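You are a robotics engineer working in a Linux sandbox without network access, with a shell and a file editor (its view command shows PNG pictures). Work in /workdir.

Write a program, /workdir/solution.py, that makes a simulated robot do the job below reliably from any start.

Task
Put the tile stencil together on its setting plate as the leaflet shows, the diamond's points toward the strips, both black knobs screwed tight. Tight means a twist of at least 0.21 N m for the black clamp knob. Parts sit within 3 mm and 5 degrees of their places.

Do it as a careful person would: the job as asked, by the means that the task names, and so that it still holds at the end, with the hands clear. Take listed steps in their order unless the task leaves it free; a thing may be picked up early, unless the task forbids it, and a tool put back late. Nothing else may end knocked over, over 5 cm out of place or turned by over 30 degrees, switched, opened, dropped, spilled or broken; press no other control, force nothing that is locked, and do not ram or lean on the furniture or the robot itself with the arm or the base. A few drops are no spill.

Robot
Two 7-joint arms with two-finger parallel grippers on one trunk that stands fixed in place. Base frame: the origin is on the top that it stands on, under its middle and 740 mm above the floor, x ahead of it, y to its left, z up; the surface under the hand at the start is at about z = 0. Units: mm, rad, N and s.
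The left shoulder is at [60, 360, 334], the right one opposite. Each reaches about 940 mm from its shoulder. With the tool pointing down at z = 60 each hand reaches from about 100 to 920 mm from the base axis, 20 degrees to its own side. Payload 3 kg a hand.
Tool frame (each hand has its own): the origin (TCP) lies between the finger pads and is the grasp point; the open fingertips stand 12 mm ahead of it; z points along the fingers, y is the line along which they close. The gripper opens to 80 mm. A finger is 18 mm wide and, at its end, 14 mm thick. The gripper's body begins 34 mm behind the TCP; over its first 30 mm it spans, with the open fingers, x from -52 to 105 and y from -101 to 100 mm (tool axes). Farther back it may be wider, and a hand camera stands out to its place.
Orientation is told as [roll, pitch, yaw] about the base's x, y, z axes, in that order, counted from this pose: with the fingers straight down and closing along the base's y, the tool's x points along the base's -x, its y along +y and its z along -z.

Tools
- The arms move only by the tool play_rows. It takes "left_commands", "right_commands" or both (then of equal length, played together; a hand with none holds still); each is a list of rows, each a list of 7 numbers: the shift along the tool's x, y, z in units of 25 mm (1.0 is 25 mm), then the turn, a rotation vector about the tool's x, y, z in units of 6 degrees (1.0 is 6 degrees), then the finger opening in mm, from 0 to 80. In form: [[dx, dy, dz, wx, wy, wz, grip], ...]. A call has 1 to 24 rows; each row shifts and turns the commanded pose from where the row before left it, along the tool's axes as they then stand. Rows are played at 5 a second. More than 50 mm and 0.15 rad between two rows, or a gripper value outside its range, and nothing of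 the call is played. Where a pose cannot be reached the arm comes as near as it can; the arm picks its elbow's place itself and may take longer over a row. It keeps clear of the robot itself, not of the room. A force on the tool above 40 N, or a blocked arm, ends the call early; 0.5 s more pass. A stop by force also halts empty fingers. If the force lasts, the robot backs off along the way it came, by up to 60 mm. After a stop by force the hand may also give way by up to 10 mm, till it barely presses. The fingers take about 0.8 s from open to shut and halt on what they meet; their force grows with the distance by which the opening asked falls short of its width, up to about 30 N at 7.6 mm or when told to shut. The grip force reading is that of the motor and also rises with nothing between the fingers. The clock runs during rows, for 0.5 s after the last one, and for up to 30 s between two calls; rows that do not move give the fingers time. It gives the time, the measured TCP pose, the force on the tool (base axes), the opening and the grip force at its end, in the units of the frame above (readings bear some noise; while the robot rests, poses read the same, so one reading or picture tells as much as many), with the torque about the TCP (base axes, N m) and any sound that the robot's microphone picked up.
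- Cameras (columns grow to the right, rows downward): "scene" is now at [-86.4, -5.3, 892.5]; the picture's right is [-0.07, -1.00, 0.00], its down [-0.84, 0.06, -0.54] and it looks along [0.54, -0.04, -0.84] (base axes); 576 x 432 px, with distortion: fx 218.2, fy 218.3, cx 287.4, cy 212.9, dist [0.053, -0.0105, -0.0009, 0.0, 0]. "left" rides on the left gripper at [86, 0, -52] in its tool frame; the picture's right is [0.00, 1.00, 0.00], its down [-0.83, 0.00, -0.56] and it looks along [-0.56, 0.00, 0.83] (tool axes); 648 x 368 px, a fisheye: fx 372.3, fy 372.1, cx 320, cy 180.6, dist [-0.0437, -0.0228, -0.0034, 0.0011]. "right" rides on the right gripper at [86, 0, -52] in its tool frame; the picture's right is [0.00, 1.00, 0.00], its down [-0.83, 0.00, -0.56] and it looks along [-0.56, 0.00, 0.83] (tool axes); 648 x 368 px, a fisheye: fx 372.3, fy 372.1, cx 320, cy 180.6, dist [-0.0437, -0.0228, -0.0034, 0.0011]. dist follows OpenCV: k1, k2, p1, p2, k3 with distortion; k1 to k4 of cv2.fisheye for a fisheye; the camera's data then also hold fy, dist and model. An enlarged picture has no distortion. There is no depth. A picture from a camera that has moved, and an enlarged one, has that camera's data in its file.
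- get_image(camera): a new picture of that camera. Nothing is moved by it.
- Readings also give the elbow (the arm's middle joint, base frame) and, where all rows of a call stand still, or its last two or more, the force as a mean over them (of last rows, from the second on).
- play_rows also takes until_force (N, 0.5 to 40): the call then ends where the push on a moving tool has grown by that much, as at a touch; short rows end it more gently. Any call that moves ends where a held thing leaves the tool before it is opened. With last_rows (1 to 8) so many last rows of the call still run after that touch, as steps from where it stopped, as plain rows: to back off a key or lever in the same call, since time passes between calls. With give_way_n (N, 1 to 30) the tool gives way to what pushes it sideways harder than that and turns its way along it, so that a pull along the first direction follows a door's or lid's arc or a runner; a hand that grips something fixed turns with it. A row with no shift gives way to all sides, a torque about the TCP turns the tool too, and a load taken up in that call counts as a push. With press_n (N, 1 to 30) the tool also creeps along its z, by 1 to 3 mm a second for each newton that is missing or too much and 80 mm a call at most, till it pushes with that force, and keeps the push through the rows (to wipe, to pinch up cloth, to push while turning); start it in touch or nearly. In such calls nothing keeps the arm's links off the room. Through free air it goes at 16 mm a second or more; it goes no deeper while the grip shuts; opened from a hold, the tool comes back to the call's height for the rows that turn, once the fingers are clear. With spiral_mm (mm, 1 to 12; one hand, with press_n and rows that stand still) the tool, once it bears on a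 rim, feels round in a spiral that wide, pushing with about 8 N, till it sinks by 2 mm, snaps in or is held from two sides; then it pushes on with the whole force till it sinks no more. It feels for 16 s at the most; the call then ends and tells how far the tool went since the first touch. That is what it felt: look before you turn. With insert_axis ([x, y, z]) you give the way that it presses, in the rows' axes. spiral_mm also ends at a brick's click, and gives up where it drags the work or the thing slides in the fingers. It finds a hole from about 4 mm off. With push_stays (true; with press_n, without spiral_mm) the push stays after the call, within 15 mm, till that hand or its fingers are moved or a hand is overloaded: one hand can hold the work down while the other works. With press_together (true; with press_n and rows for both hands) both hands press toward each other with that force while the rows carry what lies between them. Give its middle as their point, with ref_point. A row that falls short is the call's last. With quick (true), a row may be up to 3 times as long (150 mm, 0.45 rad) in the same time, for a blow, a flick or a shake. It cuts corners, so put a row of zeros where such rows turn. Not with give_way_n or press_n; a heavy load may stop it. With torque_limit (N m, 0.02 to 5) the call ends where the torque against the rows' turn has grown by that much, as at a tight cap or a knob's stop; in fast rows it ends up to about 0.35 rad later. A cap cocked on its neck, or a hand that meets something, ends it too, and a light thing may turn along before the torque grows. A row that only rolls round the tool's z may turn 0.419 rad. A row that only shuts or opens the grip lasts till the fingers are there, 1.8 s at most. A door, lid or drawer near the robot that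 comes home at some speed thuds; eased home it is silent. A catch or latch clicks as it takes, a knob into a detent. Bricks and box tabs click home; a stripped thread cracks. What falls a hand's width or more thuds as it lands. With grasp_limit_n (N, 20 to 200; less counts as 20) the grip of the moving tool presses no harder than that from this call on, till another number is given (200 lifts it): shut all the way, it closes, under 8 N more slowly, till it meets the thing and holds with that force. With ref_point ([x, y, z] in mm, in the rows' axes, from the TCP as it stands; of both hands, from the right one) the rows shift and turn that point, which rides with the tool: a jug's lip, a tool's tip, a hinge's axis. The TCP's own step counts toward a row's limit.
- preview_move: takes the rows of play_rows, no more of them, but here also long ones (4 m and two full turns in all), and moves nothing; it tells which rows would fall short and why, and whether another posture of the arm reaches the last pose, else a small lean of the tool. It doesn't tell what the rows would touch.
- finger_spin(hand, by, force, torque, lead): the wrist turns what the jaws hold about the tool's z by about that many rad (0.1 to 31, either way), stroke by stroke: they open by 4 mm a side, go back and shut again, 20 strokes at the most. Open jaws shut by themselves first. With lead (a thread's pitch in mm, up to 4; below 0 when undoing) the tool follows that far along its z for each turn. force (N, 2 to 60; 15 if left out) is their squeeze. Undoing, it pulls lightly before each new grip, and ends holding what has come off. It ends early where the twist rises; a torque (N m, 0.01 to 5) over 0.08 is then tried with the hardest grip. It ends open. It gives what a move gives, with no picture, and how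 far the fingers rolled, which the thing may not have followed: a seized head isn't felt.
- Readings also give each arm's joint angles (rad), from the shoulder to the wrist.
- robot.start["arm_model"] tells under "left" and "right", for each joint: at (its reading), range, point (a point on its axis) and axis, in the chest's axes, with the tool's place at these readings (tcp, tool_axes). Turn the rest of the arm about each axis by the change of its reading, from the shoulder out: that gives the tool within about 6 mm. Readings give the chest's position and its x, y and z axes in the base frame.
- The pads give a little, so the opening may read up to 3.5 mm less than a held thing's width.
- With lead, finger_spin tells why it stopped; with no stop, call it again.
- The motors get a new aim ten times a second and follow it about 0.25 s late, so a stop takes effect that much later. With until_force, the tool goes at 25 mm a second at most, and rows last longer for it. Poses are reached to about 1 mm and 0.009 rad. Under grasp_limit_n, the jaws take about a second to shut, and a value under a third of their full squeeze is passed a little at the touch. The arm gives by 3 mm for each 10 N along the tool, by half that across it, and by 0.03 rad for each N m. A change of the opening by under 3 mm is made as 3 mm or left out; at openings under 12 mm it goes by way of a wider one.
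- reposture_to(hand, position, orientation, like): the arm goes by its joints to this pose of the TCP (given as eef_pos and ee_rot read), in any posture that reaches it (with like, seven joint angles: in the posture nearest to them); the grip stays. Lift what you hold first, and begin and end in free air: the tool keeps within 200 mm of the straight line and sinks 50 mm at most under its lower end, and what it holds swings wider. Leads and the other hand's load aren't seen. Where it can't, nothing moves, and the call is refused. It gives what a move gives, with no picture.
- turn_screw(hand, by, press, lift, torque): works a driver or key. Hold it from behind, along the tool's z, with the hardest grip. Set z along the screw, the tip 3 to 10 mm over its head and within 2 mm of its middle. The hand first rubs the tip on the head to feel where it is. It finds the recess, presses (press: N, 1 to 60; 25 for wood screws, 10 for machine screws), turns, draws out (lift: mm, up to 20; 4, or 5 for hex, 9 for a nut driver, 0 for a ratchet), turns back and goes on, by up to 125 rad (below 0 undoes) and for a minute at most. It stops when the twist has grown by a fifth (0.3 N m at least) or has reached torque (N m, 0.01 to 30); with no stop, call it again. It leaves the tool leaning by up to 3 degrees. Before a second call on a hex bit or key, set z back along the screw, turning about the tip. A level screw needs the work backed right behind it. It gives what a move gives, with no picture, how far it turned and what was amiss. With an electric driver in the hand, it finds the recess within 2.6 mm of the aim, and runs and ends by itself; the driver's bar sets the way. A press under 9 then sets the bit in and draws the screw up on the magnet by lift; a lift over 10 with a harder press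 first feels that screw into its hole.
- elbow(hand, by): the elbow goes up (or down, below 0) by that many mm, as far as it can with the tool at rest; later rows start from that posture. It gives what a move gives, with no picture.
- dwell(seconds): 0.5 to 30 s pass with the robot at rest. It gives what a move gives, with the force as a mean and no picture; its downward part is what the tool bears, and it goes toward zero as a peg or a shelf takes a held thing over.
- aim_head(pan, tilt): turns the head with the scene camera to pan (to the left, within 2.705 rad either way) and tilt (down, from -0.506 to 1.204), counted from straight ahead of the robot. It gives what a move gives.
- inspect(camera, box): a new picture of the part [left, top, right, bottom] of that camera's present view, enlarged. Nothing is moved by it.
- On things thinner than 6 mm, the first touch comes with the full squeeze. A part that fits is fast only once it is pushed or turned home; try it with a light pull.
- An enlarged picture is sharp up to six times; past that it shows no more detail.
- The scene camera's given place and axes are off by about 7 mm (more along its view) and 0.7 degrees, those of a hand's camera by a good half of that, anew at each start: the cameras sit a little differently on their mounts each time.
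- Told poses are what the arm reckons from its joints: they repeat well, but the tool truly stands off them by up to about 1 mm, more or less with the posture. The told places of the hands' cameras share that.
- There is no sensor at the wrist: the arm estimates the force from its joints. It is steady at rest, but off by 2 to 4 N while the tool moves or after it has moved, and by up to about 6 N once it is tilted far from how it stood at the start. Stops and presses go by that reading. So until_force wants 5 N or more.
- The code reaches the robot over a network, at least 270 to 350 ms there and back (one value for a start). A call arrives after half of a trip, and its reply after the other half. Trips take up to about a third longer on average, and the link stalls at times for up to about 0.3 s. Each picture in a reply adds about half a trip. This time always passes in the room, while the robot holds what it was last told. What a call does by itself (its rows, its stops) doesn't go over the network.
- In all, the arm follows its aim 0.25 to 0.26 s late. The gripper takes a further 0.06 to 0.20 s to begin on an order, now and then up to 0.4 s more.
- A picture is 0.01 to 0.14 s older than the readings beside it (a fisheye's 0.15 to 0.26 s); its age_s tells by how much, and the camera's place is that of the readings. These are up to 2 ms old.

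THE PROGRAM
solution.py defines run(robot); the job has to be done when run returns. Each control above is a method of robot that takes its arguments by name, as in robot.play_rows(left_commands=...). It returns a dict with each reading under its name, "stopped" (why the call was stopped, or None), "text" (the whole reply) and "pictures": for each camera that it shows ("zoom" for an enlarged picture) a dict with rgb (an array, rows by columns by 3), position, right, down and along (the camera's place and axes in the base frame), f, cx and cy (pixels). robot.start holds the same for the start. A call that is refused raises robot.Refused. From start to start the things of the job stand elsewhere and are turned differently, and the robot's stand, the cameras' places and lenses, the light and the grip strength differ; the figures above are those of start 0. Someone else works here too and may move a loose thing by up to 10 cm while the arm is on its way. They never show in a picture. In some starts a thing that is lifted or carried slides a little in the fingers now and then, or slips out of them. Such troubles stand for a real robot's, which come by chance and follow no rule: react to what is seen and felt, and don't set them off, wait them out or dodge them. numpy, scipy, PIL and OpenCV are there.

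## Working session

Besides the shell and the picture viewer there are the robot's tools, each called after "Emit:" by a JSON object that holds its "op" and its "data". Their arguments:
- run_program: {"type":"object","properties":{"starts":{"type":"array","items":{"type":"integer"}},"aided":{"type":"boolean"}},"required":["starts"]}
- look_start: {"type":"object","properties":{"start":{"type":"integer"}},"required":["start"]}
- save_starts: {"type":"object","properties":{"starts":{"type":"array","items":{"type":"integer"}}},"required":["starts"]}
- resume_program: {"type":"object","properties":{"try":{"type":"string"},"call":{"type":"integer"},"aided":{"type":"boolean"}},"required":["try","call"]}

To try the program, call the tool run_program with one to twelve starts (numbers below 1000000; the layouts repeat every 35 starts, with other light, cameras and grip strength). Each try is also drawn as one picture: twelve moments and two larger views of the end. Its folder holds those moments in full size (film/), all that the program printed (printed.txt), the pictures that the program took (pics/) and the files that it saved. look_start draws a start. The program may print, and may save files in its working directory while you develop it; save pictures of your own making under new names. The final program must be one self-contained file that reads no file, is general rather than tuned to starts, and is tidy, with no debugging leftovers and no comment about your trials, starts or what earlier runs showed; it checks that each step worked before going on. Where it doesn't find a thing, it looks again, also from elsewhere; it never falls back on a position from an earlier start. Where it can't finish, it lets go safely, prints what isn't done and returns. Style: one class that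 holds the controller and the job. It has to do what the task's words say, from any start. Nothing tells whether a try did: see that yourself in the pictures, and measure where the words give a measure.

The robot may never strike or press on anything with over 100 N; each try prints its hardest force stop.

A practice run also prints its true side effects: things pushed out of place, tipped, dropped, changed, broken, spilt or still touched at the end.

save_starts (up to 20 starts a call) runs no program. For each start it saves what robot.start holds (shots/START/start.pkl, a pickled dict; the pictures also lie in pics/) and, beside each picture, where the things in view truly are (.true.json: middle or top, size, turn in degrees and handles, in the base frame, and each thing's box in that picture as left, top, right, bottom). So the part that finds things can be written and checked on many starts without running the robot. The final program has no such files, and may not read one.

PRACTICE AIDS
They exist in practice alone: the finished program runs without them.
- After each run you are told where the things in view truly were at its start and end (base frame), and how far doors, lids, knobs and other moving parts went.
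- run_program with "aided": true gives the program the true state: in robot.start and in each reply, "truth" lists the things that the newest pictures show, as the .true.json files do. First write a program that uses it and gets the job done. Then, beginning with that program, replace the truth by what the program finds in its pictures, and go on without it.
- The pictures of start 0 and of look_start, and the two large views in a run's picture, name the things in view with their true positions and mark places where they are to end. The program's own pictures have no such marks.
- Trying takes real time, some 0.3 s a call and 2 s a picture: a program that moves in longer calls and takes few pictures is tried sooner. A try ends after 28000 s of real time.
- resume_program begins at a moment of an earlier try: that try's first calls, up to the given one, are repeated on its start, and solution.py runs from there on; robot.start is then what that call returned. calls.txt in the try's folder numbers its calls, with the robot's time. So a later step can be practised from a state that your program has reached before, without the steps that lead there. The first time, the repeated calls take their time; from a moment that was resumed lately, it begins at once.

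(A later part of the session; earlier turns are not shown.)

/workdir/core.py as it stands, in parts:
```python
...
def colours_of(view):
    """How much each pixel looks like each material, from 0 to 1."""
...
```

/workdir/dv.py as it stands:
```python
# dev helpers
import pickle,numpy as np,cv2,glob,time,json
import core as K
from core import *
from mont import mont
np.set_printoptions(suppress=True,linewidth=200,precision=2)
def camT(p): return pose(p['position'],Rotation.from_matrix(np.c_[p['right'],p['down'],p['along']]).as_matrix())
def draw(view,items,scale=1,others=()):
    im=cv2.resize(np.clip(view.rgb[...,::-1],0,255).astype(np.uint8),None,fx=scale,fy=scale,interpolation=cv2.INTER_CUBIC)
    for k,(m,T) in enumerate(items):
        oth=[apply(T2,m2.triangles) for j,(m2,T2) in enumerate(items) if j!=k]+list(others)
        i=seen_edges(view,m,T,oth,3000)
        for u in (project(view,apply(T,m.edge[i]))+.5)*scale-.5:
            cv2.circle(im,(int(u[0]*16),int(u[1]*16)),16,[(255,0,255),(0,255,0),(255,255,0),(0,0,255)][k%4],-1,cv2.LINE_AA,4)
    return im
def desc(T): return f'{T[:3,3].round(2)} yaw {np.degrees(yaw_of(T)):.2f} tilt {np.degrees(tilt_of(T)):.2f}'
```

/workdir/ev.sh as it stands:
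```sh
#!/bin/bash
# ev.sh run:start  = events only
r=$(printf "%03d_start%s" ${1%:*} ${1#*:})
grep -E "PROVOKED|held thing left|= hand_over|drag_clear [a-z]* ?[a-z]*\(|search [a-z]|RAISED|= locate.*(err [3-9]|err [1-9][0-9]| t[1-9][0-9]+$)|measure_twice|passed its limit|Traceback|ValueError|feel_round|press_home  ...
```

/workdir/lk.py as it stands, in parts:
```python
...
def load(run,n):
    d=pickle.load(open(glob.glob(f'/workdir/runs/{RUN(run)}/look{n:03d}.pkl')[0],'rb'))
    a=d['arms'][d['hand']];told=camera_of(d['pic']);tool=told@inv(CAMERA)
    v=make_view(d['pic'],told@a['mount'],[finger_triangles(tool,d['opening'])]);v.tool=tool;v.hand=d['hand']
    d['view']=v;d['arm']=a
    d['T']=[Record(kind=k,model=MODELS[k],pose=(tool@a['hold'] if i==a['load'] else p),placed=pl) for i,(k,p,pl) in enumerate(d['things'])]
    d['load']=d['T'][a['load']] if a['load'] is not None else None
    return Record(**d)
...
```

Emit:
{"op": "run_program", "data": {"starts": [83,84,85,86,87,88,89,90,91,92,93,94]}}

```text
start 83: the program ran to its end; ended at 1144 s after 492 calls; force stops 0; side effects: none; picture: runs/031_start83/film.png
truly, at the start (base frame, mm): setting plate middle [399.0, 46.0, 19.0], turned -4.0 degrees; stencil frame middle [428.0, -215.0, 31.0], turned -90.0 degrees; brass strip middle [248.0, 315.0, 23.0], turned -90.0 degrees; copper strip middle [303.0, 315.0, 23.0], turned -90.0 degrees; brass strip middle [413.0, 315.0, 23.0], turned -90.0 degrees; copper strip middle [358.0, 315.0, 23.0], turned -90.0 degrees; brass ring middle [154.0, -156.0, 11.0], turned -142.0 degrees; brass ring middle [303.0, -192.0, 23.0], turned -90.0 degrees; brass ring middle [298.0, -121.0, 23.0], turned 48.0 degrees; brass ring middle [245.0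, -217.0, 23.0], turned -92.0 degrees; copper diamond middle [307.0, -276.0, 23.0], turned -22.0 degrees; stencil handle middle [544.0, 347.0, 35.0], turned 10.0 degrees; black clamp knob middle [207.0, -308.0, 22.0], turned -104.0 degrees; black clamp knob middle [207.0, -381.0, 11.0], turned 138.0 degrees; stencil leaflet middle [635.0, 50.0, 133.0], turned -90.0 degrees; stencil ware board middle [353.0, 50.0, 10.0], turned -90.0 degrees
truly, at the end (base frame, mm): setting plate middle [399.0, 46.0, 19.0], turned -4.0 degrees; stencil frame middle [399.0, 46.0, 37.0], turned -95.0 degrees; brass strip middle [375.0, 48.0, 29.0], turned -94.0 degrees; copper strip middle [400.0, 70.0, 29.0], turned 176.0 degrees; brass strip middle [423.0, 44.0, 29.0], turned -94.0 degrees; copper strip middle [397.0, 22.0, 29.0], turned -4.0 degrees; brass ring middle [450.0, 91.0, 29.0], turned 10.0 degrees; brass ring middle [347.0, 2.0, 29.0], turned -139.0 degrees; brass ring middle [443.0, -4.0, 29.0], turned 71.0 degrees; brass ring middle [354.0, 98.0, 29.0], turned -99.0 degrees; copper diamond middle [399.0, 46.0, 29.0], turned -49.0 degrees; stencil handle middle [399.0, 46.0, 65.0], turned -95.0 degrees; black clamp knob middle [392.0, -42.0, 53.0], turned 34.0 degrees; black clamp knob middle [406.0, 134.0, 53.0], turned -99.0 degrees
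Setback: the right arm did not get through: stopped in row 6 (right hand): the held thing left the tool; the commanded pose is now the measured one

start 84: the program ran to its end; ended at 1950 s after 955 calls; force stops 0; side effects: none; picture: runs/031_start84/film.png
truly, at the start (base frame, mm): setting plate middle [353.0, 150.0, 19.0], turned -90.0 degrees; stencil frame middle [428.0, -115.0, 31.0], turned -90.0 degrees; brass strip middle [248.0, 415.0, 23.0], turned -90.0 degrees; copper strip middle [303.0, 415.0, 23.0], turned -90.0 degrees; brass strip middle [413.0, 415.0, 23.0], turned -90.0 degrees; copper strip middle [358.0, 415.0, 23.0], turned -90.0 degrees; brass ring middle [149.0, -36.0, 11.0], turned 96.0 degrees; brass ring middle [303.0, -92.0, 23.0], turned -90.0 degrees; brass ring middle [251.0, -21.0, 23.0], turned 167.0 degrees; brass ring middle [231.0, -92.0, 23.0], turned -90.0 degrees; copper diamond middle [143.0, -203.0, 11.0], turned 84.0 degrees; stencil handle middle [456.0, 393.0, 37.0], turned -91.0 degrees; black clamp knob middle [178.0, -139.0, 11.0], turned -90.0 degrees; black clamp knob middle [260.0, -268.0, 22.0], turned 127.0 degrees; stencil leaflet middle [633.0, 125.0, 133.0], turned -90.0 degrees
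truly, at the end (base frame, mm): setting plate middle [353.0, 150.0, 19.0], turned -90.0 degrees; stencil frame middle [353.0, 150.0, 37.0], turned -90.0 degrees; brass strip middle [377.0, 150.0, 29.0], turned 90.0 degrees; copper strip middle [353.0, 126.0, 29.0], turned 0.0 degrees; brass strip middle [329.0, 150.0, 29.0], turned -90.0 degrees; copper strip middle [353.0, 174.0, 29.0], turned 180.0 degrees; brass ring middle [402.0, 103.0, 29.0], turned 73.0 degrees; brass ring middle [305.0, 198.0, 29.0], turned 94.0 degrees; brass ring middle [401.0, 198.0, 29.0], turned 164.0 degrees; brass ring middle [304.0, 102.0, 29.0], turned -88.0 degrees; copper diamond middle [143.0, -203.0, 11.0], turned 84.0 degrees; stencil handle middle [456.0, 393.0, 37.0], turned -91.0 degrees; black clamp knob middle [178.0, -139.0, 11.0], turned -90.0 degrees; black clamp knob middle [260.0, -268.0, 22.0], turned 127.0 degrees
Setback: the copper strip did not go home
Setback: the copper strip is not where it was
Setback: the copper strip is not where it was
Setback: the copper strip is not where it was
Setback: the copper strip is not where it was
Setback: the copper strip is not where it was
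Setback: the copper strip is not where it was
Setback: the copper strip is not where it was
Setback: the copper strip is not where it was
Setback: the copper strip is not where it was
Setback: the copper strip is not where it was
Setback: the copper strip is not where it was
Setback: the copper strip is not where it was
Setback: the copper strip is not where it was
Setback: the diamond is not where it was
Setback: the diamond is not where it was
Setback: the diamond is not where it was
Setback: the diamond is not where it was
Setback: the diamond is not where it was
Setback: the diamond is not where it was
Setback: the diamond is not where it was
Setback: the diamond is not where it was
Setback: the diamond is not where it was
Setback: the diamond is not where it was
Setback: the diamond is not where it was
Setback: the diamond is not where it was
Setback: the diamond is not where it was
Setback: the diamond is not where it was
Setback: the diamond is not where it was
Setback: the diamond is not where it was
Not done: 1 x diamond
Not done: 1 x handle
Not done: 2 x knob

start 85: the program ran to its end; ended at 1060 s after 448 calls; force stops 0; side effects: none; picture: runs/031_start85/film.png
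truly, at the start (base frame, mm): setting plate middle [353.0, 150.0, 19.0], turned -90.0 degrees; stencil frame middle [428.0, -115.0, 31.0], turned -90.0 degrees; brass strip middle [248.0, 415.0, 23.0], turned -90.0 degrees; copper strip middle [303.0, 415.0, 23.0], turned -90.0 degrees; brass strip middle [413.0, 415.0, 23.0], turned -90.0 degrees; copper strip middle [358.0, 415.0, 23.0], turned -90.0 degrees; brass ring middle [244.0, -14.0, 23.0], turned 105.0 degrees; brass ring middle [165.0, 27.0, 11.0], turned 66.0 degrees; brass ring middle [162.0, -39.0, 11.0], turned 93.0 degrees; brass ring middle [173.0, -115.0, 18.0], turned -57.0 degrees; copper diamond middle [304.0, -262.0, 23.0], turned -169.0 degrees; stencil handle middle [538.0, 487.0, 35.0], turned -33.0 degrees; black clamp knob middle [192.0, -251.0, 22.0], turned -95.0 degrees; black clamp knob middle [157.0, -193.0, 10.0], turned -118.0 degrees; stencil leaflet middle [639.0, 160.0, 133.0], turned -90.0 degrees; stencil ware board middle [353.0, 150.0, 10.0], turned -90.0 degrees
truly, at the end (base frame, mm): setting plate middle [353.0, 150.0, 19.0], turned -90.0 degrees; stencil frame middle [353.0, 150.0, 37.0], turned -91.0 degrees; brass strip middle [377.0, 150.0, 29.0], turned 90.0 degrees; copper strip middle [353.0, 126.0, 29.0], turned 180.0 degrees; brass strip middle [329.0, 150.0, 29.0], turned -90.0 degrees; copper strip middle [353.0, 174.0, 29.0], turned 0.0 degrees; brass ring middle [401.0, 198.0, 29.0], turned 133.0 degrees; brass ring middle [305.0, 102.0, 29.0], turned 150.0 degrees; brass ring middle [401.0, 102.0, 29.0], turned -90.0 degrees; brass ring middle [305.0, 199.0, 29.0], turned -55.0 degrees; copper diamond middle [353.0, 150.0, 29.0], turned -135.0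 degrees; stencil handle middle [353.0, 150.0, 65.0], turned 89.0 degrees; black clamp knob middle [352.0, 62.0, 53.0], turned 14.0 degrees; black clamp knob middle [354.0, 238.0, 53.0], turned 11.0 degrees

start 86: the program ran to its end; ended at 1039 s after 440 calls; force stops 0; side effects: none; picture: runs/031_start86/film.png
truly, at the start (base frame, mm): setting plate middle [404.0, 168.0, 19.0], turned -176.0 degrees; stencil frame middle [442.0, -96.0, 31.0], turned -86.0 degrees; brass strip middle [248.0, 415.0, 23.0], turned -90.0 degrees; copper strip middle [303.0, 415.0, 23.0], turned -90.0 degrees; brass strip middle [413.0, 415.0, 23.0], turned -90.0 degrees; copper strip middle [358.0, 415.0, 23.0], turned -90.0 degrees; brass ring middle [132.0, -1.0, 11.0], turned 175.0 degrees; brass ring middle [259.0, -101.0, 23.0], turned 103.0 degrees; brass ring middle [208.0, -7.0, 23.0], turned -117.0 degrees; brass ring middle [158.0, -83.0, 11.0], turned 12.0 degrees; copper diamond middle [292.0, -193.0, 23.0], turned -87.0 degrees; stencil handle middle [478.0, 415.0, 37.0], turned -90.0 degrees; black clamp knob middle [192.0, -257.0, 22.0], turned -60.0 degrees; black clamp knob middle [164.0, -197.0, 10.0], turned 179.0 degrees; stencil leaflet middle [635.0, 150.0, 133.0], turned -90.0 degrees; stencil ware board middle [353.0, 150.0, 10.0], turned -90.0 degrees
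truly, at the end (base frame, mm): setting plate middle [404.0, 168.0, 19.0], turned -176.0 degrees; stencil frame middle [404.0, 168.0, 37.0], turned -86.0 degrees; brass strip middle [428.0, 170.0, 29.0], turned 94.0 degrees; copper strip middle [406.0, 144.0, 29.0], turned -176.0 degrees; brass strip middle [380.0, 166.0, 29.0], turned -86.0 degrees; copper strip middle [402.0, 192.0, 29.0], turned 4.0 degrees; brass ring middle [455.0, 124.0, 29.0], turned 16.0 degrees; brass ring middle [449.0, 220.0, 29.0], turned 109.0 degrees; brass ring middle [360.0, 117.0, 29.0], turned -111.0 degrees; brass ring middle [352.0, 213.0, 29.0], turned 18.0 degrees; copper diamond middle [404.0, 168.0, 29.0], turned 139.0 degrees; stencil handle middle [404.0, 169.0, 65.0], turned -87.0 degrees; black clamp knob middle [398.0, 256.0, 53.0], turned 53.0 degrees; black clamp knob middle [409.0, 80.0, 53.0], turned -45.0 degrees

start 87: the program ran to its end; ended at 1386 s after 564 calls; force stops 1, the hardest at 40 N; side effects: none; picture: runs/031_start87/film.png
truly, at the start (base frame, mm): setting plate middle [354.0, 122.0, 19.0], turned 180.0 degrees; stencil frame middle [428.0, -215.0, 31.0], turned -90.0 degrees; brass strip middle [248.0, 315.0, 23.0], turned -90.0 degrees; copper strip middle [303.0, 315.0, 23.0], turned -90.0 degrees; brass strip middle [413.0, 315.0, 23.0], turned -90.0 degrees; copper strip middle [358.0, 315.0, 23.0], turned -90.0 degrees; brass ring middle [154.0, -146.0, 11.0], turned -75.0 degrees; brass ring middle [303.0, -192.0, 23.0], turned -90.0 degrees; brass ring middle [231.0, -120.0, 23.0], turned -90.0 degrees; brass ring middle [231.0, -192.0, 23.0], turned -90.0 degrees; copper diamond middle [174.0, -333.0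, 17.0], turned 94.0 degrees; stencil handle middle [485.0, 340.0, 37.0], turned 103.0 degrees; black clamp knob middle [143.0, -254.0, 10.0], turned -169.0 degrees; black clamp knob middle [244.0, -248.0, 22.0], turned -165.0 degrees; stencil leaflet middle [635.0, 50.0, 133.0], turned -90.0 degrees; stencil ware board middle [353.0, 50.0, 10.0], turned -90.0 degrees
truly, at the end (base frame, mm): setting plate middle [354.0, 122.0, 19.0], turned 180.0 degrees; stencil frame middle [354.0, 122.0, 37.0], turned -91.0 degrees; brass strip middle [378.0, 122.0, 29.0], turned -91.0 degrees; copper strip middle [354.0, 146.0, 29.0], turned -1.0 degrees; brass strip middle [330.0, 122.0, 29.0], turned -91.0 degrees; copper strip middle [354.0, 98.0, 29.0], turned 179.0 degrees; brass ring middle [401.0, 73.0, 29.0], turned -63.0 degrees; brass ring middle [306.0, 170.0, 29.0], turned -101.0 degrees; brass ring middle [402.0, 170.0, 29.0], turned -114.0 degrees; brass ring middle [305.0, 74.0, 29.0], turned -111.0 degrees; copper diamond middle [353.0, 122.0, 29.0], turned 44.0 degrees; stencil handle middle [354.0, 122.0, 65.0], turned 89.0 degrees; black clamp knob middle [352.0, 34.0, 53.0], turned 34.0 degrees; black clamp knob middle [355.0, 210.0, 53.0], turned 172.0 degrees
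Setback: the right arm did not get through: stopped in row 6 (right hand): the held thing left the tool; the commanded pose is now the measured one
Setback: the left arm did not get through: stopped in row 7 (left hand): the held thing left the tool; the commanded pose is now the measured one
Setback: the left arm did not get through: stopped in row 7 (left hand): the held thing left the tool; the commanded pose is now the measured one

start 88: the program ran to its end; ended at 1069 s after 456 calls; force stops 0; side effects: none; picture: runs/031_start88/film.png
truly, at the start (base frame, mm): setting plate middle [353.0, 81.0, 19.0], turned -27.0 degrees; stencil frame middle [446.0, -335.0, 31.0], turned 98.0 degrees; brass strip middle [248.0, 315.0, 23.0], turned -90.0 degrees; copper strip middle [303.0, 315.0, 23.0], turned -90.0 degrees; brass strip middle [413.0, 315.0, 23.0], turned -90.0 degrees; copper strip middle [358.0, 315.0, 23.0], turned -90.0 degrees; brass ring middle [254.0, -130.0, 23.0], turned -174.0 degrees; brass ring middle [142.0, -83.0, 11.0], turned 161.0 degrees; brass ring middle [165.0, -163.0, 11.0], turned -123.0 degrees; brass ring middle [303.0, -201.0, 23.0], turned -92.0 degrees; copper diamond middle [174.0, -274.0, 18.0], turned -43.0 degrees; stencil handle middle [546.0, 375.0, 34.0], turned -171.0 degrees; black clamp knob middle [306.0, -368.0, 22.0], turned 42.0 degrees; black clamp knob middle [226.0, -340.0, 22.0], turned -40.0 degrees; stencil leaflet middle [635.0, 50.0, 133.0], turned -90.0 degrees; stencil ware board middle [353.0, 50.0, 10.0], turned -90.0 degrees
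truly, at the end (base frame, mm): setting plate middle [352.0, 81.0, 19.0], turned -27.0 degrees; stencil frame middle [353.0, 81.0, 37.0], turned -117.0 degrees; brass strip middle [374.0, 70.0, 29.0], turned -117.0 degrees; copper strip middle [342.0, 60.0, 29.0], turned 153.0 degrees; brass strip middle [331.0, 92.0, 29.0], turned -117.0 degrees; copper strip middle [363.0, 103.0, 29.0], turned -27.0 degrees; brass ring middle [331.0, 147.0, 29.0], turned 141.0 degrees; brass ring middle [418.0, 103.0, 29.0], turned -162.0 degrees; brass ring middle [374.0, 17.0, 29.0], turned -123.0 degrees; brass ring middle [288.0, 60.0, 29.0], turned -113.0 degrees; copper diamond middle [353.0, 81.0, 29.0], turned -71.0 degrees; stencil handle middle [353.0, 81.0, 65.0], turned 63.0 degrees; black clamp knob middle [393.0, 159.0, 53.0], turned -137.0 degrees; black clamp knob middle [312.0, 3.0, 53.0], turned 99.0 degrees
Setback: the right arm did not get through: stopped in row 8 (right hand): the held thing left the tool; the commanded pose is now the measured one

start 89: the program ran to its end; ended at 1155 s after 465 calls; force stops 0; side effects: none; picture: runs/031_start89/film.png
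truly, at the start (base frame, mm): setting plate middle [379.0, 158.0, 19.0], turned -15.0 degrees; stencil frame middle [444.0, -178.0, 31.0], turned -178.0 degrees; brass strip middle [248.0, 415.0, 23.0], turned -90.0 degrees; copper strip middle [303.0, 415.0, 23.0], turned -90.0 degrees; brass strip middle [413.0, 415.0, 23.0], turned -90.0 degrees; copper strip middle [358.0, 415.0, 23.0], turned -90.0 degrees; brass ring middle [303.0, -20.0, 23.0], turned -90.0 degrees; brass ring middle [303.0, -92.0, 23.0], turned -90.0 degrees; brass ring middle [202.0, 33.0, 23.0], turned -81.0 degrees; brass ring middle [166.0, -53.0, 17.0], turned 48.0 degrees; copper diamond middle [160.0, -129.0, 11.0], turned 121.0 degrees; stencil handle middle [548.0, 460.0, 33.0], turned 51.0 degrees; black clamp knob middle [234.0, -238.0, 22.0], turned 78.0 degrees; black clamp knob middle [159.0, -255.0, 10.0], turned -153.0 degrees; stencil leaflet middle [638.0, 145.0, 133.0], turned -89.0 degrees; stencil ware board middle [353.0, 150.0, 10.0], turned -90.0 degrees
truly, at the end (base frame, mm): setting plate middle [379.0, 158.0, 19.0], turned -15.0 degrees; stencil frame middle [378.0, 158.0, 37.0], turned -105.0 degrees; brass strip middle [402.0, 152.0, 29.0], turned 75.0 degrees; copper strip middle [372.0, 135.0, 29.0], turned 165.0 degrees; brass strip middle [355.0, 164.0, 29.0], turned -105.0 degrees; copper strip middle [385.0, 181.0, 29.0], turned -15.0 degrees; brass ring middle [345.0, 217.0, 29.0], turned -62.0 degrees; brass ring middle [438.0, 192.0, 29.0], turned -68.0 degrees; brass ring middle [320.0, 124.0, 29.0], turned -75.0 degrees; brass ring middle [413.0, 99.0, 29.0], turned -164.0 degrees; copper diamond middle [379.0, 158.0, 29.0], turned -150.0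 degrees; stencil handle middle [378.0, 158.0, 65.0], turned -105.0 degrees; black clamp knob middle [401.0, 243.0, 53.0], turned -115.0 degrees; black clamp knob middle [356.0, 73.0, 53.0], turned -28.0 degrees
Setback: the fingers missed the ring

start 90: the program ran to its end; ended at 1038 s after 419 calls; force stops 0; side effects: none; picture: runs/031_start90/film.png
truly, at the start (base frame, mm): setting plate middle [353.0, 150.0, 19.0], turned -90.0 degrees; stencil frame middle [428.0, -115.0, 31.0], turned -90.0 degrees; brass strip middle [248.0, 415.0, 23.0], turned -90.0 degrees; copper strip middle [303.0, 415.0, 23.0], turned -90.0 degrees; brass strip middle [413.0, 415.0, 23.0], turned -90.0 degrees; copper strip middle [358.0, 415.0, 23.0], turned -90.0 degrees; brass ring middle [303.0, -20.0, 23.0], turned -90.0 degrees; brass ring middle [131.0, -28.0, 11.0], turned 32.0 degrees; brass ring middle [155.0, -116.0, 11.0], turned -153.0 degrees; brass ring middle [231.0, -92.0, 23.0], turned -90.0 degrees; copper diamond middle [318.0, -78.0, 23.0], turned 140.0 degrees; stencil handle middle [478.0, 415.0, 37.0], turned -90.0 degrees; black clamp knob middle [192.0, -234.0, 22.0], turned 126.0 degrees; black clamp knob middle [274.0, -189.0, 22.0], turned 158.0 degrees; stencil leaflet middle [633.0, 180.0, 133.0], turned -90.0 degrees; stencil ware board middle [353.0, 150.0, 10.0], turned -90.0 degrees
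truly, at the end (base frame, mm): setting plate middle [353.0, 150.0, 19.0], turned -90.0 degrees; stencil frame middle [353.0, 150.0, 37.0], turned -90.0 degrees; brass strip middle [377.0, 150.0, 29.0], turned 90.0 degrees; copper strip middle [353.0, 126.0, 29.0], turned 180.0 degrees; brass strip middle [329.0, 151.0, 29.0], turned -90.0 degrees; copper strip middle [353.0, 174.0, 29.0], turned 0.0 degrees; brass ring middle [305.0, 199.0, 29.0], turned -86.0 degrees; brass ring middle [402.0, 101.0, 29.0], turned -132.0 degrees; brass ring middle [304.0, 102.0, 29.0], turned -149.0 degrees; brass ring middle [401.0, 199.0, 29.0], turned -61.0 degrees; copper diamond middle [353.0, 151.0, 29.0], turned 135.0 degrees; stencil handle middle [353.0, 151.0, 65.0], turned -91.0 degrees; black clamp knob middle [352.0, 62.0, 53.0], turned -141.0 degrees; black clamp knob middle [354.0, 238.0, 53.0], turned 125.0 degrees

start 91: the program ran to its end; ended at 898 s after 429 calls; force stops 1, the hardest at 40 N; side effects: none; picture: runs/031_start91/film.png
truly, at the start (base frame, mm): setting plate middle [353.0, 50.0, 19.0], turned -90.0 degrees; stencil frame middle [428.0, -215.0, 31.0], turned -90.0 degrees; brass strip middle [248.0, 315.0, 23.0], turned -90.0 degrees; copper strip middle [303.0, 315.0, 23.0], turned -90.0 degrees; brass strip middle [413.0, 315.0, 23.0], turned -90.0 degrees; copper strip middle [358.0, 315.0, 23.0], turned -90.0 degrees; brass ring middle [303.0, -120.0, 23.0], turned -90.0 degrees; brass ring middle [303.0, -192.0, 23.0], turned -90.0 degrees; brass ring middle [231.0, -120.0, 23.0], turned -90.0 degrees; brass ring middle [166.0, -118.0, 11.0], turned -124.0 degrees; copper diamond middle [285.0,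 -307.0, 23.0], turned -6.0 degrees; stencil handle middle [548.0, 330.0, 34.0], turned -170.0 degrees; black clamp knob middle [169.0, -241.0, 10.0], turned 30.0 degrees; black clamp knob middle [221.0, -229.0, 22.0], turned 143.0 degrees; stencil leaflet middle [637.0, 23.0, 133.0], turned -89.0 degrees; stencil ware board middle [353.0, 50.0, 10.0], turned -90.0 degrees
truly, at the end (base frame, mm): setting plate middle [353.0, 50.0, 19.0], turned -90.0 degrees; stencil frame middle [353.0, 50.0, 37.0], turned -90.0 degrees; brass strip middle [413.0, -249.0, 23.0], turned -88.0 degrees; copper strip middle [303.0, 315.0, 23.0], turned -90.0 degrees; brass strip middle [329.0, 50.0, 29.0], turned -90.0 degrees; copper strip middle [358.0, 315.0, 23.0], turned -90.0 degrees; brass ring middle [303.0, -120.0, 23.0], turned -90.0 degrees; brass ring middle [303.0, -192.0, 23.0], turned -90.0 degrees; brass ring middle [231.0, -120.0, 23.0], turned -90.0 degrees; brass ring middle [166.0, -118.0, 11.0], turned -124.0 degrees; copper diamond middle [285.0, -307.0, 23.0], turned -6.0 degrees; stencil handle middle [549.0, 330.0, 34.0], turned -170.0 degrees; black clamp knob middle [169.0, -241.0, 10.0], turned 30.0 degrees; black clamp knob middle [221.0, -229.0, 22.0], turned 143.0 degrees
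Setback: the right arm did not get through: stopped in row 8 (right hand): the held thing left the tool; the commanded pose is now the measured one
Setback: the right arm did not get through: stopped in row 3 (right hand): the held thing left the tool; the commanded pose is now the measured one
Setback: the right arm did not get through: stopped in row 8 (right hand): the held thing left the tool; the commanded pose is now the measured one
Not done: 1 x brass strip
Not done: 2 x copper strip
Not done: 4 x ring
Not done: 1 x diamond
Not done: 1 x handle
Not done: 2 x knob

start 92: the program ran to its end; ended at 1119 s after 463 calls; force stops 0; side effects: none; picture: runs/031_start92/film.png
truly, at the start (base frame, mm): setting plate middle [355.0, 192.0, 19.0], turned -168.0 degrees; stencil frame middle [460.0, -212.0, 31.0], turned 153.0 degrees; brass strip middle [248.0, 415.0, 23.0], turned -90.0 degrees; copper strip middle [303.0, 415.0, 23.0], turned -90.0 degrees; brass strip middle [413.0, 415.0, 23.0], turned -90.0 degrees; copper strip middle [358.0, 415.0, 23.0], turned -90.0 degrees; brass ring middle [271.0, -26.0, 23.0], turned 169.0 degrees; brass ring middle [303.0, -92.0, 23.0], turned -90.0 degrees; brass ring middle [179.0, 29.0, 20.0], turned -100.0 degrees; brass ring middle [169.0, -80.0, 17.0], turned -1.0 degrees; copper diamond middle [302.0, -163.0, 23.0], turned 69.0 degrees; stencil handle middle [525.0, 436.0, 36.0], turned -150.0 degrees; black clamp knob middle [236.0, -266.0, 22.0], turned -34.0 degrees; black clamp knob middle [208.0, -180.0, 22.0], turned 42.0 degrees; stencil leaflet middle [635.0, 150.0, 133.0], turned -90.0 degrees; stencil ware board middle [353.0, 150.0, 10.0], turned -90.0 degrees
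truly, at the end (base frame, mm): setting plate middle [355.0, 192.0, 19.0], turned -168.0 degrees; stencil frame middle [355.0, 192.0, 37.0], turned -79.0 degrees; brass strip middle [379.0, 197.0, 29.0], turned 101.0 degrees; copper strip middle [360.0, 169.0, 29.0], turned -169.0 degrees; brass strip middle [332.0, 187.0, 29.0], turned -79.0 degrees; copper strip middle [351.0, 216.0, 29.0], turned -169.0 degrees; brass ring middle [393.0, 249.0, 29.0], turned 169.0 degrees; brass ring middle [317.0, 136.0, 29.0], turned -60.0 degrees; brass ring middle [299.0, 230.0, 29.0], turned -76.0 degrees; brass ring middle [412.0, 154.0, 29.0], turned 10.0 degrees; copper diamond middle [355.0, 193.0, 29.0], turned -36.0 degrees; stencil handle middle [355.0, 192.0, 65.0], turned 101.0 degrees; black clamp knob middle [338.0, 278.0, 53.0], turned -77.0 degrees; black clamp knob middle [372.0, 106.0, 53.0], turned 21.0 degrees

start 93: the program ran to its end; ended at 2114 s after 979 calls; force stops 0; side effects: none; picture: runs/031_start93/film.png
truly, at the start (base frame, mm): setting plate middle [337.0, 161.0, 19.0], turned 71.0 degrees; stencil frame middle [464.0, -185.0, 31.0], turned -93.0 degrees; brass strip middle [248.0, 415.0, 23.0], turned -90.0 degrees; copper strip middle [303.0, 415.0, 23.0], turned -90.0 degrees; brass strip middle [413.0, 415.0, 23.0], turned -90.0 degrees; copper strip middle [358.0, 415.0, 23.0], turned -90.0 degrees; brass ring middle [303.0, -20.0, 23.0], turned -90.0 degrees; brass ring middle [303.0, -92.0, 23.0], turned -90.0 degrees; brass ring middle [158.0, -40.0, 11.0], turned 33.0 degrees; brass ring middle [169.0, -113.0, 17.0], turned -17.0 degrees; copper diamond middle [303.0, -165.0, 23.0], turned -62.0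 degrees; stencil handle middle [476.0, 480.0, 37.0], turned -111.0 degrees; black clamp knob middle [245.0, -281.0, 13.0], turned 97.0 degrees; black clamp knob middle [221.0, -217.0, 22.0], turned 80.0 degrees; stencil leaflet middle [647.0, 166.0, 133.0], turned -90.0 degrees; stencil ware board middle [353.0, 150.0, 10.0], turned -90.0 degrees
truly, at the end (base frame, mm): setting plate middle [337.0, 161.0, 19.0], turned 71.0 degrees; stencil frame middle [338.0, 161.0, 37.0], turned -109.0 degrees; brass strip middle [315.0, 169.0, 29.0], turned 70.0 degrees; copper strip middle [346.0, 184.0, 29.0], turned 161.0 degrees; brass strip middle [360.0, 153.0, 29.0], turned -110.0 degrees; copper strip middle [329.0, 139.0, 29.0], turned -19.0 degrees; brass ring middle [399.0, 191.0, 29.0], turned -77.0 degrees; brass ring middle [366.0, 100.0, 29.0], turned -57.0 degrees; brass ring middle [308.0, 223.0, 29.0], turned 28.0 degrees; brass ring middle [275.0, 132.0, 29.0], turned 10.0 degrees; copper diamond middle [338.0, 162.0, 29.0], turned -154.0 degrees; stencil handle middle [337.0, 161.0, 65.0], turned 70.0 degrees; black clamp knob middle [241.0, -282.0, 12.0], turned 122.0 degrees; black clamp knob middle [221.0, -217.0, 22.0], turned 80.0 degrees
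Setback: the fingers missed the ring
Setback: the knob is not where it was
Setback: the knob is not where it was
Setback: the knob is not where it was
Setback: the knob is not where it was
Setback: the knob is not where it was
Setback: the knob is not where it was
Setback: the knob is not where it was
Setback: the knob is not where it was
Setback: the knob is not where it was
Setback: the knob is not where it was
Setback: the knob is not where it was
Setback: the knob is not where it was
Setback: the knob is not where it was
Setback: the knob is not where it was
Setback: the knob is not where it was
Setback: the knob is not where it was
Setback: the knob is not where it was
Setback: the knob is not where it was
Setback: the knob is not where it was
Setback: the knob is not where it was
Not done: 2 x knob

start 94: the program ran to its end; ended at 1182 s after 510 calls; force stops 0; side effects: none; picture: runs/031_start94/film.png
truly, at the start (base frame, mm): setting plate middle [383.0, 128.0, 19.0], turned -2.0 degrees; stencil frame middle [459.0, -180.0, 31.0], turned 179.0 degrees; brass strip middle [248.0, 415.0, 23.0], turned -90.0 degrees; copper strip middle [303.0, 415.0, 23.0], turned -90.0 degrees; brass strip middle [413.0, 415.0, 23.0], turned -90.0 degrees; copper strip middle [358.0, 415.0, 23.0], turned -90.0 degrees; brass ring middle [303.0, -20.0, 23.0], turned -90.0 degrees; brass ring middle [135.0, -80.0, 11.0], turned -125.0 degrees; brass ring middle [208.0, -16.0, 23.0], turned 165.0 degrees; brass ring middle [298.0, -101.0, 23.0], turned 141.0 degrees; copper diamond middle [137.0, -185.0, 11.0], turned -62.0 degrees; stencil handle middle [478.0, 415.0, 37.0], turned -90.0 degrees; black clamp knob middle [168.0, -236.0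, 13.0], turned -99.0 degrees; black clamp knob middle [310.0, -258.0, 22.0], turned 102.0 degrees; stencil leaflet middle [637.0, 166.0, 133.0], turned -90.0 degrees; stencil ware board middle [353.0, 150.0, 10.0], turned -90.0 degrees
truly, at the end (base frame, mm): setting plate middle [383.0, 128.0, 19.0], turned -2.0 degrees; stencil frame middle [383.0, 128.0, 37.0], turned -92.0 degrees; brass strip middle [406.0, 128.0, 29.0], turned 88.0 degrees; copper strip middle [382.0, 104.0, 29.0], turned 178.0 degrees; brass strip middle [358.0, 129.0, 29.0], turned -92.0 degrees; copper strip middle [383.0, 152.0, 29.0], turned -2.0 degrees; brass ring middle [333.0, 82.0, 29.0], turned -39.0 degrees; brass ring middle [429.0, 79.0, 29.0], turned -58.0 degrees; brass ring middle [433.0, 176.0, 29.0], turned 161.0 degrees; brass ring middle [337.0, 178.0, 29.0], turned 138.0 degrees; copper diamond middle [383.0, 129.0, 29.0], turned 43.0 degrees; stencil handle middle [382.0, 129.0, 65.0], turned -92.0 degrees; black clamp knob middle [379.0, 40.0, 53.0], turned -103.0 degrees; black clamp knob middle [386.0, 216.0, 53.0], turned 89.0 degrees
```

```bash
cd /workdir; for s in 84 91 93; do echo == $s; W=150 ./ev.sh 31:$s | head -24; done; cat lg.sh
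```

```text
== 84
 308 install ('the C did not go home')
 311 locate ('the C is not where it was')
 323 search C
 360 locate ('the C is not where it was')
 360 search C
 402 locate ('the C is not where it was')
 417 search C
 455 locate ('the C is not where it was')
 455 search C
 495 locate ('the C is not where it was')
 510 search C
 545 locate ('the C is not where it was')
 545 search C
 585 locate ('the C is not where it was')
 600 search C
 635 locate ('the C is not where it was')
 635 search C
 686 measure_twice score 0.35 (353,167,20 y-0 t21)
 686 locate ('the C is not where it was')
 701 search C
 738 locate ('the C is not where it was')
 738 search C
 779 locate ('the C is not where it was')
 795 search C
== 91
 238 # 126  row 8 (right hand): the held thing left the tool
 240 take ('the right arm did not get through: stopped in row 8 (right hand): the held thing left the tool
 277 drag_clear B(250,312,16 y90 t96) [(0,-24,0 y0 t0),(0,-24,0 y180 t0)]
 346 # 170  row 3 (right hand): the held thing left the tool
 348 put_down ('the right arm did not get through: stopped in row 3 (right hand): the held thing left the tool
 368 measure_twice score 0.72 (262,355,35 y89 t178)
 481 # 234  row 12 (right hand): the force on the tool passed its limit at 40 N (the readings are from after th | 
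 505 # 245  row 8 (right hand): the held thing left the tool
 508 take ('the right arm did not get through: stopped in row 8 (right hand): the held thing left the tool
 571 measure_twice score 0.67 (414,-219,34 y90 t179)
== 93
 456 take ('the fingers missed the ring')
 633 search knob
 707 measure_twice score 0.30 (279,134,7 y-30 t16)
 707 locate ('the knob is not where it was')
 707 search knob
 763 measure_twice score 0.27 (281,136,13 y-78 t13)
 763 locate ('the knob is not where it was')
 779 search knob
 843 measure_twice score 0.20 (264,226,58 y-144 t24)
 843 locate ('the knob is not where it was')
 843 search knob
 910 locate ('the knob is not where it was')
 927 search knob
 992 measure_twice score 0.15 (239,234,46 y-148 t23)
 992 locate ('the knob is not where it was')
 992 search knob
1064 locate ('the knob is not where it was')
1080 search knob
1130 measure_twice score 0.27 (280,121,8 y3 t39)
1130 locate ('the knob is not where it was')
1130 search knob
1203 locate ('the knob is not where it was')
1221 search knob
1287 locate ('the knob is not where it was')
#!/bin/bash
# lg.sh run:start t0 t1 [exclude-regex]
r=$(printf "%03d_start%s" ${1%:*} ${1#*:})
awk -v a=$2 -v b=$3 '$1+0>=a && $1+0<=b' /workdir/runs/$r/log.txt | grep -Ev "${4:-zzzz}" | sed -E 's/ +/ /g; s/ -> None//; s/\[[0-9]+\.\.[^]]*\]//; s/\[\([^]]*\)\]//; s/brass strip/B/g; s/copper strip/C/g; s/measure_hold (left|right)/mh/; s/measure_base [a-z]*\([^)]*\)/mb/; s/(look (left|right) -> view[0-9]+ call [0-9]+).*q/\1 q/' | cut -c1-${W:-170}
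```

```bash
cd /workdir; W=190 ./lg.sh 31:84 296 362 "travel|set_grip" | cut -c1-230; grep -h "take_stock" runs/031_start84/log.txt | head -2 | sed 's/\(\.[0-9]\)\([,) ]\)/\2/g' | cut -c1-600
```

```text
 296.2 feel left (358.9,175.2,38.2 y0.2 t164.7) -> 1.04 at(358.9,175.2,38.2 y0.2 t164.7) F[1.1, -2.7, 2.5] 
 296.2 = insert -> True [1.0s]
 299.9 confirm C(353.4,175.0,18.5 y0.1 t0.0)  left (358.9,175.2,38.2 y0.2 t164.7)
 302.0 look left -> view42 call 172 q[ 0.41 -0.02 -0.12 2.62 0.1 0.79 -2.93] F[2.0, -2.1, 1.7] 
 302.0 mb view42 -> True frame(353.4,151.0,19.0 y90.1 t0.2) n1 met 0.64 col 0.89 sh 0.85 
 302.0 measure_in_seat C(353.4,175.0,18.5 y0.1 t0.0)  view42 -> there False h0.1 tw0.0 scores 0.64 0.18 0.18 0.18 0.17 0.16 0.06 0.04 0.05 0.03 0.03 0.03 sh0.74 
 308.5 look left -> view43 call 175 q[ 0.32 -0.33 0.3 2.98 0.21 0.48 -0.15] F[1.3, -0.3, 1.6] 
 308.5 mb view43 -> True frame(352.5,151.3,18.4 y90.0 t0.1) n1 met 0.67 col 0.84 sh 0.85 
 308.5 measure_in_seat C(353.4,175.0,18.5 y0.1 t0.0)  view43 -> there False h1.2 tw0.0 scores 0.67 0.16 0.16 0.16 0.16 0.17 0.16 0.06 0.15 0.06 0.04 0.05 sh0.91 
 308.5 = confirm -> False 
 308.5 install RAISED RuntimeError('the C did not go home')
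 308.5 install C 
 308.5 examine C 
 311.8 look left -> view44 call 178 q[ 0.27 -0.22 0.56 2.83 0.24 0.51 0.62] F[1.2, -1.3, 3.6] 
 311.8 locate C(353.4,175.0,18.5 y0.1 t0.0) view44
 311.8 sightings C(353.4,175.0,18.5 y0.1 t0.0) view44 25 ->  score 0.18 (352.4,175.4,18.2 y179.9 t0.3) sh0.86 
 311.8 sightings C(353.4,175.0,18.5 y0.1 t0.0) view44 130 ->  score 0.18 (352.4,175.4,18.2 y179.9 t0.3) sh0.86 
 311.8 locate RAISED RuntimeError('the C is not where it was')
 311.8 examine RAISED RuntimeError('the C is not where it was')
 311.8 install RAISED RuntimeError('the C is not where it was')
 311.8 survey 
 323.0 take_stock view board(353.9,150.8,0.0 y0.0 t0.0); plate(352.8,149.6,12.6 y0.0 t0.2); leaflet(537.8,125.7,2.7 y-0.4 t1.5); frame(352.5,151.3,18.4 y90.0 t0.1); B(376.5,151.3,18.4 y90.0 
 323.0 install C 
 323.0 search C
 323.0 survey 
 334.3 take_stock view board(353.9,150.8,0.0 y0.0 t0.0); plate(352.8,149.6,12.6 y0.0 t0.2); leaflet(537.8,125.7,2.7 y-0.4 t1.5); frame(352.5,151.3,18.4 y90.0 t0.1); B(376.5,151.3,18.4 y90.0 
 354.8 look left -> view45 call 197 q[ 0.56 -0.39 -0.11 2.92 -0.07 0.62 -1.1 ] F[0.4, -1.0, 1.2] 
 354.8 examine C 
 360.6 look left -> view46 call 200 q[ 0.76 -0.26 -0.48 2.87 -0.24 0.52 -2.65] F[1.2, -2.6, 3.1] 
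 360.6 locate C(352.7,175.5,18.4 y179.6 t0.4) view46
 360.6 sightings C(352.7,175.5,18.4 y179.6 t0.4) view46 25 ->  score 0.11 (352.7,175.1,18.2 y179.7 t0.2) sh0.85 
 360.6 sightings C(352.7,175.5,18.4 y179.6 t0.4) view46 130 ->  score 0.11 (352.7,175.1,18.2 y179.7 t0.2) sh0.85 
 360.6 locate RAISED RuntimeError('the C is not where it was')
 360.6 examine RAISED RuntimeError('the C is not where it was')
 360.6 install RAISED RuntimeError('the C is not where it was')
 360.6 install C 
 360.6 search C
 360.6 survey 
 121    take_stock view -> None board(353,150,0 y0 t0); plate(353,150,12 y0 t0); leaflet(537,125,2 y-0 t1); frame(428,-114,12 y89 t0); handle(456,393,12 y89 t0); brass strip(248,415,12 y-89 t0); brass strip(413,415,12 y-89 t0); copper strip(303,415,12 y90 t0); copper strip(358,415,12 y90 t0); ring(154,-36,5 y-8 t16); ring(231,-91,12 y148 t0); ring(303,-91,12 y130 t0); ring(251,-20,12 y-165 t0); diamond(143,-202,0 y-7 t0); knob(182,-141,2 y-20 t21); knob(260,-267,12 y116 t0) [10.4s]
 323    take_stock view -> None board(353,150,0 y0 t0); plate(352,149,12 y0 t0); leaflet(537,125,2 y-0 t1); frame(352,151,18 y90 t0); brass strip(376,151,18 y90 t0); brass strip(328,151,18 y-90 t0); holder(248,415,12 y-89 t0); holder(413,415,12 y-89 t0); holder(303,415,12 y90 t0); holder(358,415,12 y90 t0); handle(456,393,12 y88 t0); copper strip(303,415,12 y90 t0); ring(154,-36,5 y-9 t16); ring(231,-91,12 y111 t0); ring(251,-20,12 y169 t0); ring(303,-91,12 y114 t0); diamond(143,-202,0 y-7 t0); knob(182,-141,2 y-19 t19); knob(260,-267,12 y-117 t0) [7.2s]
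```

```bash
cd /workdir; grep -h "locate diamond" runs/031_start84/log.txt | head -2 | cut -c1-120; cat > t25.py <<'E'
from lk import *
ims=[]
for a in sys.argv[1:]:
    run,n=a.rsplit(':',1);d=load(run,int(n));c=colours_of(d.view)
    ims.append(np.hstack([d.pic['rgb'][...,::-1],(np.dstack([c['black'],c['brass'],c['copper']])*255).astype(np.uint8)]))
cv2.imwrite('v/a.png',np.vstack(ims))
E
n=$(grep -h "locate diamond" runs/031_start84/log.txt | head -1 | sed 's/.*view//'); python3 t25.py 31:84:42 31:84:43 31:84:$n
```

```text
1205.3     locate diamond(143.7,-202.5,0.1 y-7.5 t0.6) view108
1257.0     locate diamond(143.7,-202.5,0.1 y-7.5 t0.5) view110
```

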